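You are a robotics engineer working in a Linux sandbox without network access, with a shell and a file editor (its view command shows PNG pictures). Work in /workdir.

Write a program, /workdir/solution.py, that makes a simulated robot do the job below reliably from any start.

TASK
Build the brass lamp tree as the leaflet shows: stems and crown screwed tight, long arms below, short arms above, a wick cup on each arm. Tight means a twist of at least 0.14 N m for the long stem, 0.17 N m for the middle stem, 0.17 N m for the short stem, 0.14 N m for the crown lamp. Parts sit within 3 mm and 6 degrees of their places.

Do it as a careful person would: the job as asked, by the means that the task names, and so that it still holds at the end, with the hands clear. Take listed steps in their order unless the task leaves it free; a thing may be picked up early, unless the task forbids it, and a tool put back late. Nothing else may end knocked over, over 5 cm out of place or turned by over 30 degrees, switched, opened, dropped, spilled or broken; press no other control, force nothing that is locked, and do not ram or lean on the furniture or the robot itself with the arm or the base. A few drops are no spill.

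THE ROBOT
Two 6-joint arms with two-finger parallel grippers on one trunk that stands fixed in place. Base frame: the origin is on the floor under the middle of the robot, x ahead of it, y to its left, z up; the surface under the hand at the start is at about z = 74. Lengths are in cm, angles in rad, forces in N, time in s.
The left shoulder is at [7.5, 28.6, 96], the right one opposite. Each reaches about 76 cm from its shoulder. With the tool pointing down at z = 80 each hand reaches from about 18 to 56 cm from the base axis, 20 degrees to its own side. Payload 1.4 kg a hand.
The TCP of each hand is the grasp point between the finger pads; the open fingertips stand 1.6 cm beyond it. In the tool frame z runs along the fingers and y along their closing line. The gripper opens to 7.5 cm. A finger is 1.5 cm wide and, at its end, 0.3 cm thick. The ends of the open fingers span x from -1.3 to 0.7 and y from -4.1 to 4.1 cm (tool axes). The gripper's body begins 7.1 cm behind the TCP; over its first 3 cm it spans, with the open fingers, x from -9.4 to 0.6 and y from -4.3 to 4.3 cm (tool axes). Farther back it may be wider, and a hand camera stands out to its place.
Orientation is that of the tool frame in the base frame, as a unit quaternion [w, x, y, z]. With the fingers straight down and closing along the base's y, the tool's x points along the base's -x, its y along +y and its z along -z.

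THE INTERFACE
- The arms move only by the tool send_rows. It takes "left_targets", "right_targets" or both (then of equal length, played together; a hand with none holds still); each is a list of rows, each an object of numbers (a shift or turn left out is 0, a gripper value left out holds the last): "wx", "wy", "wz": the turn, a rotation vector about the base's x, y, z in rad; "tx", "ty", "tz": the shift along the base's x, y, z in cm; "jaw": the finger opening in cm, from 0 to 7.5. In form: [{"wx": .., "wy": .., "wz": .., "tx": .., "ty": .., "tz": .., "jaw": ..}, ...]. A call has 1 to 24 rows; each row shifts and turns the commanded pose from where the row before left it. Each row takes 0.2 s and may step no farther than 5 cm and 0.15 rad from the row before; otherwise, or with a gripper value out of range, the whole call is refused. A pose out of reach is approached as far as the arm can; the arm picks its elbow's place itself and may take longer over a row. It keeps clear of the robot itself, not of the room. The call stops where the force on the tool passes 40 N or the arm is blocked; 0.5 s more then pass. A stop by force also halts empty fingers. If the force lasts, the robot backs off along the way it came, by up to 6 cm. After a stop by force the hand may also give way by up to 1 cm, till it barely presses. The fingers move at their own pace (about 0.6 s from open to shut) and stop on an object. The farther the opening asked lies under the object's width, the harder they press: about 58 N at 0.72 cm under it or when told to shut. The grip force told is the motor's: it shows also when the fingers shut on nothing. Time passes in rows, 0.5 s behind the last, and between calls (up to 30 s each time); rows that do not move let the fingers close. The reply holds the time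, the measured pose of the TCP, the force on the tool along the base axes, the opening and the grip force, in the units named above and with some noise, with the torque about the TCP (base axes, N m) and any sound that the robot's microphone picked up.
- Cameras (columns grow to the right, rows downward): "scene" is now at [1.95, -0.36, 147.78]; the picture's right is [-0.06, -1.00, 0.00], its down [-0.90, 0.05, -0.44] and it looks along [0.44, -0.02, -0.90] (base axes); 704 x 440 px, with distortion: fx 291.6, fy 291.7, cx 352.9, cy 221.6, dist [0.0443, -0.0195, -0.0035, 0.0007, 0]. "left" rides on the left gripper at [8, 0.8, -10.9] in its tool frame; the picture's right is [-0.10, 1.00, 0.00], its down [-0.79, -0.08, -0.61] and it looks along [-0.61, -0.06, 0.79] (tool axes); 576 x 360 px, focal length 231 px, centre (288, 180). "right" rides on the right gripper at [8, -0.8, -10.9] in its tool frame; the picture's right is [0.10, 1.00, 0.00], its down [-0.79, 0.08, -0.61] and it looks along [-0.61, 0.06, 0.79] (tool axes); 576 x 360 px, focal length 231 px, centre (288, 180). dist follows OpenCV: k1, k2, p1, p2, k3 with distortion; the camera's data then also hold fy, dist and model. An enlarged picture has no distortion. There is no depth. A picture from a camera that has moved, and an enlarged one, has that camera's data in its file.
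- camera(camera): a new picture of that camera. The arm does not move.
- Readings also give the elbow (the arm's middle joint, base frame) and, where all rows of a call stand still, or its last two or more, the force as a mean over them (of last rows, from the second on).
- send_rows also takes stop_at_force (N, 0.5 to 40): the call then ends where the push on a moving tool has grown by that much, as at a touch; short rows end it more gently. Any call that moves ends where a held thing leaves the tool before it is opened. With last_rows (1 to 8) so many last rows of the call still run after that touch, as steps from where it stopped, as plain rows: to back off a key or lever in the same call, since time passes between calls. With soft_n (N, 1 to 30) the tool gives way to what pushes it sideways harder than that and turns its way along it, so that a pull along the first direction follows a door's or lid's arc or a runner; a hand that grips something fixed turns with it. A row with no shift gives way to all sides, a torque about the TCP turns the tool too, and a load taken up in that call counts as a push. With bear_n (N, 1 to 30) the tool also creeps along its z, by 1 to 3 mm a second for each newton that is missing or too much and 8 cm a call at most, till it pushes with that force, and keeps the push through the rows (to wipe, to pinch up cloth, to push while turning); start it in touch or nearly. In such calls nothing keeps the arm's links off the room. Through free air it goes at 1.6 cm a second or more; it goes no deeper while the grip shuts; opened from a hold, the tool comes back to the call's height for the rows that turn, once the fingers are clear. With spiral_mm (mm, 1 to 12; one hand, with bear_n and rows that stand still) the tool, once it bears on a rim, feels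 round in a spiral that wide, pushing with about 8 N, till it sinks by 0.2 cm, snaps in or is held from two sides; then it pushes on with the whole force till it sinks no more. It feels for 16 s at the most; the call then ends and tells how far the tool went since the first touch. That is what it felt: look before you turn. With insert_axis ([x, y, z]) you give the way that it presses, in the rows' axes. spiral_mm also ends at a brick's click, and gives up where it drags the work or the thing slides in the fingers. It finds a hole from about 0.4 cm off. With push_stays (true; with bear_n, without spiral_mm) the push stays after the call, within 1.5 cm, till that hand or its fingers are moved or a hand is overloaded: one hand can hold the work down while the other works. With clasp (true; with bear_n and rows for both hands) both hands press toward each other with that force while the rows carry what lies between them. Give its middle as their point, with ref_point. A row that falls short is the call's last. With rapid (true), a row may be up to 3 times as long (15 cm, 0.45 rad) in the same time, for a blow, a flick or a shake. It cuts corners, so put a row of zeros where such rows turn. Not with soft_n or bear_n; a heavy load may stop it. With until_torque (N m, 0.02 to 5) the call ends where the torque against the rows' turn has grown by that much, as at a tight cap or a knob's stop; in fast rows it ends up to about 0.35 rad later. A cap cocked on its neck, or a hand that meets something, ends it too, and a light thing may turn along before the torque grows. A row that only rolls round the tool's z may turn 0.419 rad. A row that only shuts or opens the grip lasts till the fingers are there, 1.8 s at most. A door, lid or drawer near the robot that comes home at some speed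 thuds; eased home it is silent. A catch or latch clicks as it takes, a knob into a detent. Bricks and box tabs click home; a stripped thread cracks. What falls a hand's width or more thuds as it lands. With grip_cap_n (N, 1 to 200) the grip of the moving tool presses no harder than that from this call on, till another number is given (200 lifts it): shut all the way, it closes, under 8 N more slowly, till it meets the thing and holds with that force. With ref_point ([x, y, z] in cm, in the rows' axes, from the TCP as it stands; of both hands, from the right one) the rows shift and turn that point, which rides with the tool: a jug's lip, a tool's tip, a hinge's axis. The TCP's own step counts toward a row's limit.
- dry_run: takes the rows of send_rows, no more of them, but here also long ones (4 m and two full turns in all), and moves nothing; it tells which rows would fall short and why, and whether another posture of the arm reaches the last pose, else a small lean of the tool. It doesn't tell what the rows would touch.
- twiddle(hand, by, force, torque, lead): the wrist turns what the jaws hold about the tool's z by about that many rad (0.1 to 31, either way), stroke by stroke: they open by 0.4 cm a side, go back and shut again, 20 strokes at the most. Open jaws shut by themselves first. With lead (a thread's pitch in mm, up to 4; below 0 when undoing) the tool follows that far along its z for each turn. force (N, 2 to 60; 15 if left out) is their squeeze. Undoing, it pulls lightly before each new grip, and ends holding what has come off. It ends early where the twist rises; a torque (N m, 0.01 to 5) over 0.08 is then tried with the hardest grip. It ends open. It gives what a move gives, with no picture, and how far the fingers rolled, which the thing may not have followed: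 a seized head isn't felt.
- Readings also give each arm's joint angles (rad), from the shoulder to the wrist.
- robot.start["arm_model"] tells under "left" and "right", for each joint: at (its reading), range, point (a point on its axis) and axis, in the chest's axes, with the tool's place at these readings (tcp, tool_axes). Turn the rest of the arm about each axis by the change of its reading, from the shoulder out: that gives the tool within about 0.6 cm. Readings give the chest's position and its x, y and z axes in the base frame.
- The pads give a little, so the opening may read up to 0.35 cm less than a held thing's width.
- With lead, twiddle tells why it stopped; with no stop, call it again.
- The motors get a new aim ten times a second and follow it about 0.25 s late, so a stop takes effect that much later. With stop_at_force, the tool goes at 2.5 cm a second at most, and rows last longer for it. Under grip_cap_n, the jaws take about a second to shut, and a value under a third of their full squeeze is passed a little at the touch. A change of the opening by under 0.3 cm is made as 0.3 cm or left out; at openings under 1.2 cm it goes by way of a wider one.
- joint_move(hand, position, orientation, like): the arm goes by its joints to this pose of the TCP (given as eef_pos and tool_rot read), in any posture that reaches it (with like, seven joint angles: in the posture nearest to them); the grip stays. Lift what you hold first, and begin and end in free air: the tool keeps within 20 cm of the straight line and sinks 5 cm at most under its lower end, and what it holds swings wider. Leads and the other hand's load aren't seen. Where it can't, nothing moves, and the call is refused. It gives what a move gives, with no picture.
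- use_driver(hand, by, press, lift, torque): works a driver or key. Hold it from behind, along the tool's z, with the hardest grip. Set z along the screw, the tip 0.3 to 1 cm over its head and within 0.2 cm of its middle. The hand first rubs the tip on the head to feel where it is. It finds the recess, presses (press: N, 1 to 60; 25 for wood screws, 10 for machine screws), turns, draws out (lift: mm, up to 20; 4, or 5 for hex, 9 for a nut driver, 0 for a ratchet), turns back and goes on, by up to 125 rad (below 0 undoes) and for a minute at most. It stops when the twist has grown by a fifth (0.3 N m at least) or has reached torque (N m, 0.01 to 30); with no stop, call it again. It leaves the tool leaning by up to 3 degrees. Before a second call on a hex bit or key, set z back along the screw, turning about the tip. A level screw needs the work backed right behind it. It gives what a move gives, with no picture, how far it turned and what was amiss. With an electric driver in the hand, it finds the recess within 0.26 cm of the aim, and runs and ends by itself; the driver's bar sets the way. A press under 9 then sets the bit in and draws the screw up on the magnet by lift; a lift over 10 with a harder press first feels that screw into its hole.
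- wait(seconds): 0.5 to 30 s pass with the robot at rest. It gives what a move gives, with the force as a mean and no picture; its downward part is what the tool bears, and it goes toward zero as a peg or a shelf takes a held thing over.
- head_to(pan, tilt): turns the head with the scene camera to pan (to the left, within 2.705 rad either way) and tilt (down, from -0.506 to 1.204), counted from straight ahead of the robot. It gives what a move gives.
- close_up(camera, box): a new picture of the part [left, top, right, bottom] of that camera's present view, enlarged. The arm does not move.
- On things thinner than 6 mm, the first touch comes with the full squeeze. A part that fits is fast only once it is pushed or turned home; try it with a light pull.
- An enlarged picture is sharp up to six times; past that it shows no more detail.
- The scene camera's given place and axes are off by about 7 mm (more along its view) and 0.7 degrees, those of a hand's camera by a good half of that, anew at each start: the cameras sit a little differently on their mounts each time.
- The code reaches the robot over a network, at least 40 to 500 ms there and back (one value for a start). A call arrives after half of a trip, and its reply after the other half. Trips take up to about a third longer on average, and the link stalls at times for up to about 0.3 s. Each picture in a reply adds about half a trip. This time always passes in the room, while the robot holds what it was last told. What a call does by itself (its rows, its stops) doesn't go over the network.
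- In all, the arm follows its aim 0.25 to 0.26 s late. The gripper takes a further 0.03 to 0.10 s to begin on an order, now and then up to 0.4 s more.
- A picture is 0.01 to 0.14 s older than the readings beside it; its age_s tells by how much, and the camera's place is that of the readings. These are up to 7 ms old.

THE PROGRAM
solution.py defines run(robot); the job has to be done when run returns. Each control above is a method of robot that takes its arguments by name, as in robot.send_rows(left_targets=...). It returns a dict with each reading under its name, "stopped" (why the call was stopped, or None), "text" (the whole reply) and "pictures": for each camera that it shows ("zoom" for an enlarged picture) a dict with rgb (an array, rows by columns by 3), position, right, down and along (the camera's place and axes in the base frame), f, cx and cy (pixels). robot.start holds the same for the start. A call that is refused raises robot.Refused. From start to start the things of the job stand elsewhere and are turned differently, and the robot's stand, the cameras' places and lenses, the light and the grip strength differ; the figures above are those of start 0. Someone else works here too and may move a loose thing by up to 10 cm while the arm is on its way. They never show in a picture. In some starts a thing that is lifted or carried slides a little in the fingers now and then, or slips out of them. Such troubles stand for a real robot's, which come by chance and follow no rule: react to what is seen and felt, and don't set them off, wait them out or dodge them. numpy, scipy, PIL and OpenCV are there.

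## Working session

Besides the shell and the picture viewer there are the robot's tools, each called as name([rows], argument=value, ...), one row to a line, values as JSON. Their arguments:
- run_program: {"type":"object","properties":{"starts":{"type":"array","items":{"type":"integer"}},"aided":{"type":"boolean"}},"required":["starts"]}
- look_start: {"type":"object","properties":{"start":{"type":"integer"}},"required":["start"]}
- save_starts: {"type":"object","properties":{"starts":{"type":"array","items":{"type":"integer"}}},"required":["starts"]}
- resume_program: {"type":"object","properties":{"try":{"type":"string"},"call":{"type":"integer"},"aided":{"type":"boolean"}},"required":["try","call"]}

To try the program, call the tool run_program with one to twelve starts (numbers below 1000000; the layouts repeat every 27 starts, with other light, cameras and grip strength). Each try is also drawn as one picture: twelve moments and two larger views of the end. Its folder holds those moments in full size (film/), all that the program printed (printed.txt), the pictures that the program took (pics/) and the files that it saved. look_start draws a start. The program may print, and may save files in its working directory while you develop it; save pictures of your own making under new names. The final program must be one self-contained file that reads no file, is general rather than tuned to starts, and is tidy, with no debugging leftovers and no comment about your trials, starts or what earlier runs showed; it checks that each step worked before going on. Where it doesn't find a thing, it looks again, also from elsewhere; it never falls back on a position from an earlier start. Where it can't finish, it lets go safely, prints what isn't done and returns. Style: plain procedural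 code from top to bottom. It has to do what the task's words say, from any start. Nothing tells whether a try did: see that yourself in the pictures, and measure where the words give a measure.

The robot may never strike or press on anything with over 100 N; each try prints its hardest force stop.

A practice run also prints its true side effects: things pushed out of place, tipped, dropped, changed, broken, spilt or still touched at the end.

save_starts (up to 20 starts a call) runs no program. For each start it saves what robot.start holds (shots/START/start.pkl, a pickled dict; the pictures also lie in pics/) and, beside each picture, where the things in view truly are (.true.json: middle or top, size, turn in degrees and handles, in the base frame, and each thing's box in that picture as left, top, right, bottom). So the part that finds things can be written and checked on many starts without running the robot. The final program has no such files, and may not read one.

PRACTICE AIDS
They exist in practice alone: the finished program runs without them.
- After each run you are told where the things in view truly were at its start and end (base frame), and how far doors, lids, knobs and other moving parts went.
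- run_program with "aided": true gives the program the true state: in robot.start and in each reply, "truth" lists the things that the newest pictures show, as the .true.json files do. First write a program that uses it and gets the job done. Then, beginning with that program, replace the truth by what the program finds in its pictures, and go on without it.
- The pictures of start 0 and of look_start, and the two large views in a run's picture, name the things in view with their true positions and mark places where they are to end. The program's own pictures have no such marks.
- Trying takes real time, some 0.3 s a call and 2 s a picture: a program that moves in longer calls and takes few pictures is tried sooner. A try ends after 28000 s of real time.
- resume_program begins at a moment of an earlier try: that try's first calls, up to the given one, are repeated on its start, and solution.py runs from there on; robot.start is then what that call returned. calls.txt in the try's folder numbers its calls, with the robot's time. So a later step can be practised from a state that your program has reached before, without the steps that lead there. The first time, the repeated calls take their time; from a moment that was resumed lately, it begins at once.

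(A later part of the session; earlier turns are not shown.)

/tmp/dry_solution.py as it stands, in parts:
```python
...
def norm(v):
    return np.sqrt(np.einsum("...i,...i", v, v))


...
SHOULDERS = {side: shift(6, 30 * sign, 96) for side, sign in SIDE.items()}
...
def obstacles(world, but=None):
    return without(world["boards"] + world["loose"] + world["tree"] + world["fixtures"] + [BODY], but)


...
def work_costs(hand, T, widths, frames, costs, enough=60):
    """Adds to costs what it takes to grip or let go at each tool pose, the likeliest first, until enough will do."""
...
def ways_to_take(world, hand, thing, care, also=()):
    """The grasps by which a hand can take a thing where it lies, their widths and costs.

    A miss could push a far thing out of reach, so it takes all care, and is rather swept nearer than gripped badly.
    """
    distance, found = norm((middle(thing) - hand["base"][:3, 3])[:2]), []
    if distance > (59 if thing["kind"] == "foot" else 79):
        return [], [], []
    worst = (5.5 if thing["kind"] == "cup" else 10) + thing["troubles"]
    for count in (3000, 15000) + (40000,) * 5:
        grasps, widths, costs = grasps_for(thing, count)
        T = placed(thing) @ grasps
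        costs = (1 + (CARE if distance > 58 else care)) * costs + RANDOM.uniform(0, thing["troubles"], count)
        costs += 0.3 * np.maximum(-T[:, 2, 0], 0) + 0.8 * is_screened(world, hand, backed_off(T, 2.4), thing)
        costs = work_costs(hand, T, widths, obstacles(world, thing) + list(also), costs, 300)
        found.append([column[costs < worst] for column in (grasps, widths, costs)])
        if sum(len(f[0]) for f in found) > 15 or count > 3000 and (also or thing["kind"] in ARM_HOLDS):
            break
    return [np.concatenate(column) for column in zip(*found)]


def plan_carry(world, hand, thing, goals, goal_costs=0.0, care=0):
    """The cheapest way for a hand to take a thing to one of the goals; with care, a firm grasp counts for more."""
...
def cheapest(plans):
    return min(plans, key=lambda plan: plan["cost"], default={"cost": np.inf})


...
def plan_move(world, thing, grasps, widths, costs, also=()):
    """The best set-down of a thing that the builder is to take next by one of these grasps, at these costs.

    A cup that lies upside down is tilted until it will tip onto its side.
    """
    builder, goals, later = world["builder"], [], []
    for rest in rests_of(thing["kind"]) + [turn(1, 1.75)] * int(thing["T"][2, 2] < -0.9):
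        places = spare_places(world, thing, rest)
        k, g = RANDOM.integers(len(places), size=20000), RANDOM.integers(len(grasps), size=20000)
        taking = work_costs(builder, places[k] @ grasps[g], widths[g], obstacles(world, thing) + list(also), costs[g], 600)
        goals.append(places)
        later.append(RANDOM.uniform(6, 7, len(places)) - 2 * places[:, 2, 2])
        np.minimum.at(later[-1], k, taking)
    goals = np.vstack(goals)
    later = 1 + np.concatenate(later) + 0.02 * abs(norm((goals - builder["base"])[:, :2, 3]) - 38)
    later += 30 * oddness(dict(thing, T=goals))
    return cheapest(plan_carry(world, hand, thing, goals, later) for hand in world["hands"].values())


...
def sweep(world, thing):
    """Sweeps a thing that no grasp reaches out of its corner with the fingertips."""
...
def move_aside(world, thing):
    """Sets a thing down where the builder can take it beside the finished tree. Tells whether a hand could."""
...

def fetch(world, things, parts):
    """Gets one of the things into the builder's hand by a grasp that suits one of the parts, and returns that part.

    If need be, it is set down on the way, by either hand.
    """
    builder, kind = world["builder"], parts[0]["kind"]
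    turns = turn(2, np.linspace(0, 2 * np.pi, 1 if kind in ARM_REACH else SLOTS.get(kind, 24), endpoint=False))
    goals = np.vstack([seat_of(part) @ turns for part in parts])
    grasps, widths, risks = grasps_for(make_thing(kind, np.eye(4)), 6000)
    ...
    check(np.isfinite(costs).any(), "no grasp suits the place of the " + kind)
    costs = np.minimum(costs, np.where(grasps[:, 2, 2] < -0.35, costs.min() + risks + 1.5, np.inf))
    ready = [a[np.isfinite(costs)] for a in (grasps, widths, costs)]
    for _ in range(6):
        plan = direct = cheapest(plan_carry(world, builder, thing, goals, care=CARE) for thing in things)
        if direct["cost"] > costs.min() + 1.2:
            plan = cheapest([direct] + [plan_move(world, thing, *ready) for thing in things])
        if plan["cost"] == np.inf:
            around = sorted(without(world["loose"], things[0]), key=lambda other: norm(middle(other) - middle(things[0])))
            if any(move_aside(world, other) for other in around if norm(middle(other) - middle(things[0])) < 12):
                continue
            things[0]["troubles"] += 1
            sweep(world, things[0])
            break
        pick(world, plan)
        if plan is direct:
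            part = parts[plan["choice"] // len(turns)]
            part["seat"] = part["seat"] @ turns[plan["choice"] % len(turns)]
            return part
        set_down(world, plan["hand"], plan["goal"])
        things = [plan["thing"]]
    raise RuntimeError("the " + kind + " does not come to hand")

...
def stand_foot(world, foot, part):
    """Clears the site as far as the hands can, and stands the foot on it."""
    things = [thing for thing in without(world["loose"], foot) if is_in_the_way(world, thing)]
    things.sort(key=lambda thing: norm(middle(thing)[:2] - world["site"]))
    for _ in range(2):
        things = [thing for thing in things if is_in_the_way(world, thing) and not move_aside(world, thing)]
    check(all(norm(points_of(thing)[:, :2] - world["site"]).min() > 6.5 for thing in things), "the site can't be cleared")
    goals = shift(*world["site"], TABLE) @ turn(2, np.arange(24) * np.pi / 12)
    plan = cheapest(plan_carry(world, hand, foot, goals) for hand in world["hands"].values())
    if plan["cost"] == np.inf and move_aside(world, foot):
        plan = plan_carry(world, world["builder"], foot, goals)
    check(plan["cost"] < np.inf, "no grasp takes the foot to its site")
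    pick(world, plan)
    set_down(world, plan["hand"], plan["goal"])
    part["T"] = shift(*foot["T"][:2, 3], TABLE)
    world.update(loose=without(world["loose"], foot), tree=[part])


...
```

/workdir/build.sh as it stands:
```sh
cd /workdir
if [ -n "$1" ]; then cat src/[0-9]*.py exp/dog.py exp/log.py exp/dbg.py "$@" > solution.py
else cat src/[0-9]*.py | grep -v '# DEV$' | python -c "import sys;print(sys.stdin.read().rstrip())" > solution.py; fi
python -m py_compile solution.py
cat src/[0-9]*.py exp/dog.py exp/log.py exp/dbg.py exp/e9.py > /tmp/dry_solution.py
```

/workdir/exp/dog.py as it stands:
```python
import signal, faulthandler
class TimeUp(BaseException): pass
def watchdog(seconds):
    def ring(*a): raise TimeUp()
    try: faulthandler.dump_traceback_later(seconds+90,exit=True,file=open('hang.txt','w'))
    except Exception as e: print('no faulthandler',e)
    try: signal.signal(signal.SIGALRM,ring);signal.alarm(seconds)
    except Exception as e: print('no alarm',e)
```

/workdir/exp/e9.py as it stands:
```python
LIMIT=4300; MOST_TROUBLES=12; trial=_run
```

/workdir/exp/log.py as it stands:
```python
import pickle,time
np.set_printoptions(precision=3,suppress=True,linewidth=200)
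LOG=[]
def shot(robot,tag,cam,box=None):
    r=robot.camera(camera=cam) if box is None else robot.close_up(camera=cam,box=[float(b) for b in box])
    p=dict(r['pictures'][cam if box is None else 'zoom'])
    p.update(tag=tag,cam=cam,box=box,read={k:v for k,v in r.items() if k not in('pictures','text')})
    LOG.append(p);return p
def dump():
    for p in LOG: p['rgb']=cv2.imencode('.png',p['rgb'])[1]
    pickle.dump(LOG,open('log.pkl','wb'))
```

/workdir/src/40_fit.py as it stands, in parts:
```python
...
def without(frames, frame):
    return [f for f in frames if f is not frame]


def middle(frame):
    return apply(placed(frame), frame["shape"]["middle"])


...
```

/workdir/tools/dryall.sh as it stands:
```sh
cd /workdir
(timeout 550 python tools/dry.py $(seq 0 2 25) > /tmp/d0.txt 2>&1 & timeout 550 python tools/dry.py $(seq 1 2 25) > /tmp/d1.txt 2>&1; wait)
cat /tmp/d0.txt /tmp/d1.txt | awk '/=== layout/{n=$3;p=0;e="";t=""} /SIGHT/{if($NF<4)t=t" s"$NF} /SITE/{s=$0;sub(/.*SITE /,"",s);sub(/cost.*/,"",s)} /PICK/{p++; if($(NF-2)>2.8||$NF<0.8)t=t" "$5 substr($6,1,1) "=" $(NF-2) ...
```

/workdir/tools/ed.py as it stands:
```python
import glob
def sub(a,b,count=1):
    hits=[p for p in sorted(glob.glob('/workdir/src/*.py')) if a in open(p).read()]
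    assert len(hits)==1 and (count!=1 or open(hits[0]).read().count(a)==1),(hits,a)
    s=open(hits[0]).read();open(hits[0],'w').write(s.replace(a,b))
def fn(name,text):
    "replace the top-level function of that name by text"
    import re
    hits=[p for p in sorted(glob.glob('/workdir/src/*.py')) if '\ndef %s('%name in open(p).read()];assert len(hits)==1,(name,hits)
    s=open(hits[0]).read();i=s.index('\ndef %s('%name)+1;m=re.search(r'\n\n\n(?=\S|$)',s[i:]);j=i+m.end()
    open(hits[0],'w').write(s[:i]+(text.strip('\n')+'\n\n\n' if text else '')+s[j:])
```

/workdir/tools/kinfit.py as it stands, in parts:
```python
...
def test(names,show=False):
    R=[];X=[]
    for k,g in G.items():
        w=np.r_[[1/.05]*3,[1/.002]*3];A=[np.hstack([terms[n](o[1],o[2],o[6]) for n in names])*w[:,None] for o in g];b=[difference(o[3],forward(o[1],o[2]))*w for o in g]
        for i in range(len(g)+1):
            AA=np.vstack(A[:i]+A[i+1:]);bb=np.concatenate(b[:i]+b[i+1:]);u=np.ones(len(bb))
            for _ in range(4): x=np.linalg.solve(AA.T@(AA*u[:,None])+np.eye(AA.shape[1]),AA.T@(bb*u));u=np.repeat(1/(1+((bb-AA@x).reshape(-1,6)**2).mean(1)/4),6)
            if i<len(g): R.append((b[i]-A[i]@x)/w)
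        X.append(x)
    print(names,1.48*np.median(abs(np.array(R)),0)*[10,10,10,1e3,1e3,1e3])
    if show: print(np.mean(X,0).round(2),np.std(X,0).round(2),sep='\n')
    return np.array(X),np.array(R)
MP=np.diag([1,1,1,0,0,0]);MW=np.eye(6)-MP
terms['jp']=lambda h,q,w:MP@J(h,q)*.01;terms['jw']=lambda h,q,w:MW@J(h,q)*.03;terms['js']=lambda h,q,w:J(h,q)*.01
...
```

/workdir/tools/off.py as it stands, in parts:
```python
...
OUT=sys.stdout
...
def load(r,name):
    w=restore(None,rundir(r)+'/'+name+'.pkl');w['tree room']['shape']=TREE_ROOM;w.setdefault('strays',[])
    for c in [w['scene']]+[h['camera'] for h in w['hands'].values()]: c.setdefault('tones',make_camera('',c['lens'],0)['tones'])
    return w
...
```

```bash
cd /workdir && bash build.sh exp/e9.py && bash tools/dryall.sh | cut -c1-200
```

```text
0 right [ 34.5 -50.6] D 35.2 crowd 1.5  picks 29 1660s] 24  longa=3.80/1.21 shorta=4.42/1.05 shorta=7.78/0.81 np1 np1 
1 right [ 34.2 -10. ] D 34.6 crowd 3.0  picks 14 891s] 14  longa=4.94/0.82 [366 891s] TROUBLE no long arm is to be seen
2 right [ 34.  -12.1] D 33.2 crowd 1.5  picks 28 1452s] 44  shorts=3.18/0.92 longa=3.67/1.11 np1 np0.6 shorta=4.85/0.99 
3 right [ 31.6 -50.5] D 32.8 crowd 1.5  picks 33 1701s] 36  longa=1.78/0.70 shorta=4.65/1.74 shorta=4.51/1.00 shorta=2.88/2.80 shorta=4.79/1.09 
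4 right [ 34.8 -37.2] D 29.7 crowd 2.1  picks 26 1476s] 63  longa=3.57/1.13 np1 longa=4.85/1.20 np1 
5 right [ 30.9 -10.1] D 31.9 crowd 1.4  picks 28 1476s] 54  longa=4.67/1.09 longa=4.46/1.33 shorta=3.84/1.32 np1 
6 right [ 38.8 -30. ] D 32.8 crowd 2.9  picks 29 1552s] 86  shorta=2.93/2.29 np1 np1 
7 right [ 39.2 -24. ] D 33.8 crowd 3.7  picks 35 1764s] 81  shorta=6.46/1.13 longs=5.05/1.14 longa=3.15/0.75 np1 np1 longa=6.48/1.03 shorta=4.96/1.11 shorta=4.90/1.01 shorta=2.99/1.45 
8 right [ 34.  -13.1] D 32.7 crowd 3.4  picks 31 1519s] 107  s3 longa=3.66/1.11 longa=3.74/1.12 shorta=4.64/1.47 shorta=2.82/2.82 np1 
9 right [ 31.6 -44.4] D 29.4 crowd 1.3  picks 28 1480s] 101  shorts=2.90/1.05 longa=2.84/2.53 
10 right [31.4 -8.5] D 33.3 crowd 1.3  picks 27 1397s] 125  longa=4.26/1.66 np1 np1 
11 right [ 31.2 -44.4] D 29.0 crowd 1.3  picks 27 1483s] 119  np1 shorta=4.93/1.03 
12 right [ 39.8 -40.3] D 35.3 crowd 2.2  picks 4 169s] 130  middles=9.48/0.61 np1 [85 169s] TROUBLE no grasp takes the foot to its site
13 right [ 34.  -50.8] D 34.9 crowd 1.5  picks 29 1629s] 144  longa=5.26/1.31 shorta=3.52/1.75 np1 SWEEPcup [645 1545s] TROUBLE the cup does not come to hand
14 right [ 33.1 -10. ] D 33.6 crowd 1.3  picks 29 1519s] 153  longs=3.48/1.10 cupr=5.38/0.53 
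15 right [ 36.3 -18.5] D 32.4 crowd 2.6  picks 31 1647s] 169  s3 longa=4.35/1.43 longa=3.12/1.66 shorta=4.80/1.58 
16 right [ 34.6 -44.4] D 32.1 crowd 1.3  picks 29 1547s] 173  longa=3.59/1.12 np1 shorta=4.71/1.41 np1 
17 left [33.8 45.6] D 31.9 crowd 1.4  picks 30 1622s] 189  longa=5.16/0.98 
18 right [ 38.3 -43.9] D 35.2 crowd 2.3  picks 30 1679s] 194  shorta=10.29/0.61 shorts=3.66/1.22 shorta=2.96/0.76 np1 
19 right [ 40.3 -28.4] D 34.3 crowd 2.9  picks 31 1677s] 211  shorta=3.27/1.54 
20 right [ 31.5 -53.1] D 34.4 crowd 2.6  picks 28 1574s] 212  shorta=4.57/1.59 
21 right [ 34.3 -40.1] D 30.0 crowd 3.2  picks 29 1489s] 232  longs=3.00/1.21 longa=3.29/0.90 np1 longa=4.73/1.07 shorta=5.70/0.88 
22 right [ 34.6 -16.4] D 31.7 crowd 2.5  picks 27 1458s] 230  
23 right [ 36.4 -18.2] D 32.6 crowd 2.5  picks 14 871s] 245  [361 871s] TROUBLE no long arm is to be seen
24 right [31.7 -6.6] D 34.7 crowd 1.2  picks 28 1561s] 249  shorta=3.14/2.24 np1 
25 right [ 32.5 -51.9] D 34.4 crowd 1.6  picks 28 1574s] 263  shorta=5.26/2.13 
```

```bash
cd /workdir && grep -A22 '=== layout 12' /tmp/d0.txt | grep -v SIGHT | cut -c1-150; python - <<'E'
exec(open('/workdir/tools/off.py').read())
LAY=pickle.load(open('/workdir/cache/layouts','rb'))
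print([(n,round(float(min(norm(T[:2,3]-b[:2,3]) for b in SHOULDERS.values())))) for n,l in sorted(LAY.items()) for k,T in l['loose'] if k=='foot'],file=OUT)
E
grep -h 'PICK the foot' runs/03[02]*/log.txt | awk '{print $6,$7,$8,$9,$10,$(NF-2),$NF}' | tr '\n' ';'
```

```text
=== layout 12
[28 55s] SITE right [ 39.8 -40.3] D 35.3 crowd 2.2 cost 12.0
[28 55s] PICK the short arm right [ 42.  -32.   75.2] up 0.97 w 0.50 lean 1 cost 1.08 elbow 1.86
[36 71s] SET DOWN [ 45.8 -18.1  75.7] up 0.97
[42 84s] PICK the short arm right [ 56.9 -35.7  75.2] up 0.96 w 0.50 lean 18 cost 1.19 elbow 1.24
[49 96s] SET DOWN [39.4 -6.7 75.7] up 0.97
[55 108s] PICK the middle stem left [73.1 34.3 75.2] up -0.07 w 0.76 lean 36 cost 9.48 elbow 0.61
[63 124s] SET DOWN [43.6  3.8 75.3] up -0.03
[66 131s] NOPATH 1
[72 143s] PICK the foot left [59.  16.3 76.4] up 1.00 w 2.58 lean 21 cost 1.93 elbow 1.02
[79 156s] SET DOWN [38.9 20.8 74. ] up 1.00
Trouble: no grasp takes the foot to its site
[85 169s] TROUBLE no grasp takes the foot to its site
[(0, 57), (1, 51), (2, 36), (3, 41), (4, 45), (5, 51), (6, 54), (7, 58), (8, 53), (9, 52), (10, 43), (11, 46), (12, 55), (13, 50), (14, 52), (15, 42), (16, 50), (17, 59), (18, 57), (19, 31), (20, 53), (21, 50), (22, 51), (23, 52), (24, 48), (25, 45)]
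right [54.9 0.7 76.4] up 34 0.15;right [52.4 -9. 76.4] up 16 0.03;left [43.1 27.9 76.4] up 12 0.01;right [41.1 9.9 76.4] up 13 0.04;right [44.4 -5.9 76.4] up 1 0.00;right [46.9 -0.4 76.4] up 18 0.03;right [53.3 1.4 76.4] up 32 0.14;right [54.4 -4.9 76.4] up 21 0.03;right [50.6 2.3 76.4] up 39 0.13;right [40.7 -6.1 76.4] up 0 0.00;right [46.8 5.2 76.4] up 21 0.06;left [58.1 17.8 76.4] up 22 0.06;right [48.4 3. 76.4] up 27 0.08;right [51. 3.3 76.4] up 38 0.14;right [ 44.6 -11.4 76.4] 1 0.00;right [52.3 5.1 76.4] up 40 0.21;left [60.2 9.8 76.4] up 29 0.24;right [60.3 10.3 76.4] up 58 0.49;right [63.5 6.5 76.4] up 57 0.54;right [56.8 6.4 76.4] up 39 0.35;right [30.2 10.1 76.4] up 0 0.00;left [52. 3.6 76.4] up 28 0.06;right [47.5 1.8 76.4] up 18 0.03;right [ 53.6 -14.2 76.4] 16 0.02;right [53. -8.5 76.4] up 18 0.03;
```

```bash
cd /workdir && python - <<'E'
exec(open('/workdir/tools/ed.py').read())
sub('''    if distance > (59 if thing["kind"] == "foot" else 79):
''','''    if distance > 79:
''')
sub('''        costs = work_costs(hand, T, widths, obstacles(world, thing) + list(also), costs, 300)
''','''        costs += 0.25 * max(distance - 57.5, 0) ** 2 * (thing["kind"] == "foot")
        costs = work_costs(hand, T, widths, obstacles(world, thing) + list(also), costs, 300)
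''')
sub('''and is rather swept nearer than gripped badly.
''','''and is rather swept nearer than gripped badly.
    The foot is too heavy for an outstretched arm.
''')
sub('''0.02 * abs(norm((goals - builder["base"])[:, :2, 3]) - 38)''','''np.interp(norm((goals - builder["base"])[:, :2, 3]), (18, 38, 54, 64), (0.4, 0, 0.3, 3))''')
sub('''            around = sorted(without(world["loose"], things[0]), key=lambda other: norm(middle(other) - middle(things[0])))
            if any(move_aside(world, other) for other in around if norm(middle(other) - middle(things[0])) < 12):
                continue
            things[0]["troubles"] += 1
            sweep(world, things[0])
            break
''','''            make_way(world, things[0])
            continue
''')
sub('''def fetch(world, things, parts):''','''def make_way(world, thing):
    """Frees a thing that no grasp reaches: takes a neighbour away, or else sweeps it out, to be looked for anew."""
    around = sorted(without(world["loose"], thing), key=lambda other: norm(middle(other) - middle(thing)))
    if not any(move_aside(world, other) for other in around if norm(middle(other) - middle(thing)) < 12):
        thing["troubles"] += 1
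        sweep(world, thing)
        raise RuntimeError("the " + thing["kind"] + " had to be swept into reach")


def fetch(world, things, parts):''')
sub('''    plan = cheapest(plan_carry(world, hand, foot, goals) for hand in world["hands"].values())
    if plan["cost"] == np.inf and move_aside(world, foot):
        plan = plan_carry(world, world["builder"], foot, goals)
''','''    for _ in range(4):
        plan = cheapest(plan_carry(world, hand, foot, goals) for hand in world["hands"].values())
        if plan["cost"] < np.inf:
            break
        if not move_aside(world, foot):
            make_way(world, foot)
''')
E
sed -i 's/^LIMIT=4300; MOST_TROUBLES=12/LIMIT=4300; MOST_TROUBLES=14/' exp/e9.py; bash build.sh exp/e9.py; (timeout 200 python tools/dry.py 12 17 13 & timeout 200 python tools/dry.py 18 7 0; wait) 2>&1 | grep 'foot\|built\|rouble\|Error\|SWEEP' | cut -c1-140; cp -r src /tmp/src_037
```

```text
[54 103s] PICK the foot left [58.3  8.4 76.4] up 1.00 w 2.58 lean 37 cost 2.30 elbow 1.05
[71 139s] PICK the foot right [52.5  1.1 76.4] up 1.00 w 2.58 lean 33 cost 0.16 elbow 1.02
[73 151s] PICK the foot left [59.  16.3 76.4] up 1.00 w 2.58 lean 25 cost 4.02 elbow 1.03
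[86 176s] PICK the foot right [38.9 22.  76.4] up 1.00 w 2.58 lean 41 cost 4.47 elbow 1.09
The lamp tree is built.
The lamp tree is built.
[80 153s] PICK the foot right [58.1 -5.6 76.4] up 1.00 w 2.58 lean 30 cost 0.24 elbow 1.11
[27 53s] PICK the foot left [61.2  9.9 76.4] up 1.00 w 2.58 lean 34 cost 0.65 elbow 1.13
The lamp tree is built.
The lamp tree is built.
[28 53s] PICK the foot right [49.1  3.7 76.4] up 1.00 w 2.58 lean 28 cost 0.09 elbow 1.06
[84 167s] PICK the foot left [55.2  1.1 76.4] up 1.00 w 2.58 lean 34 cost 0.24 elbow 1.27
[633 1515s] SWEEP cup [ 79.  -34.4  75.5] [-7.7 -2.3  0. ] lean 54
Trouble: the cup had to be swept into reach
The lamp tree is built.
The lamp tree is built.
```

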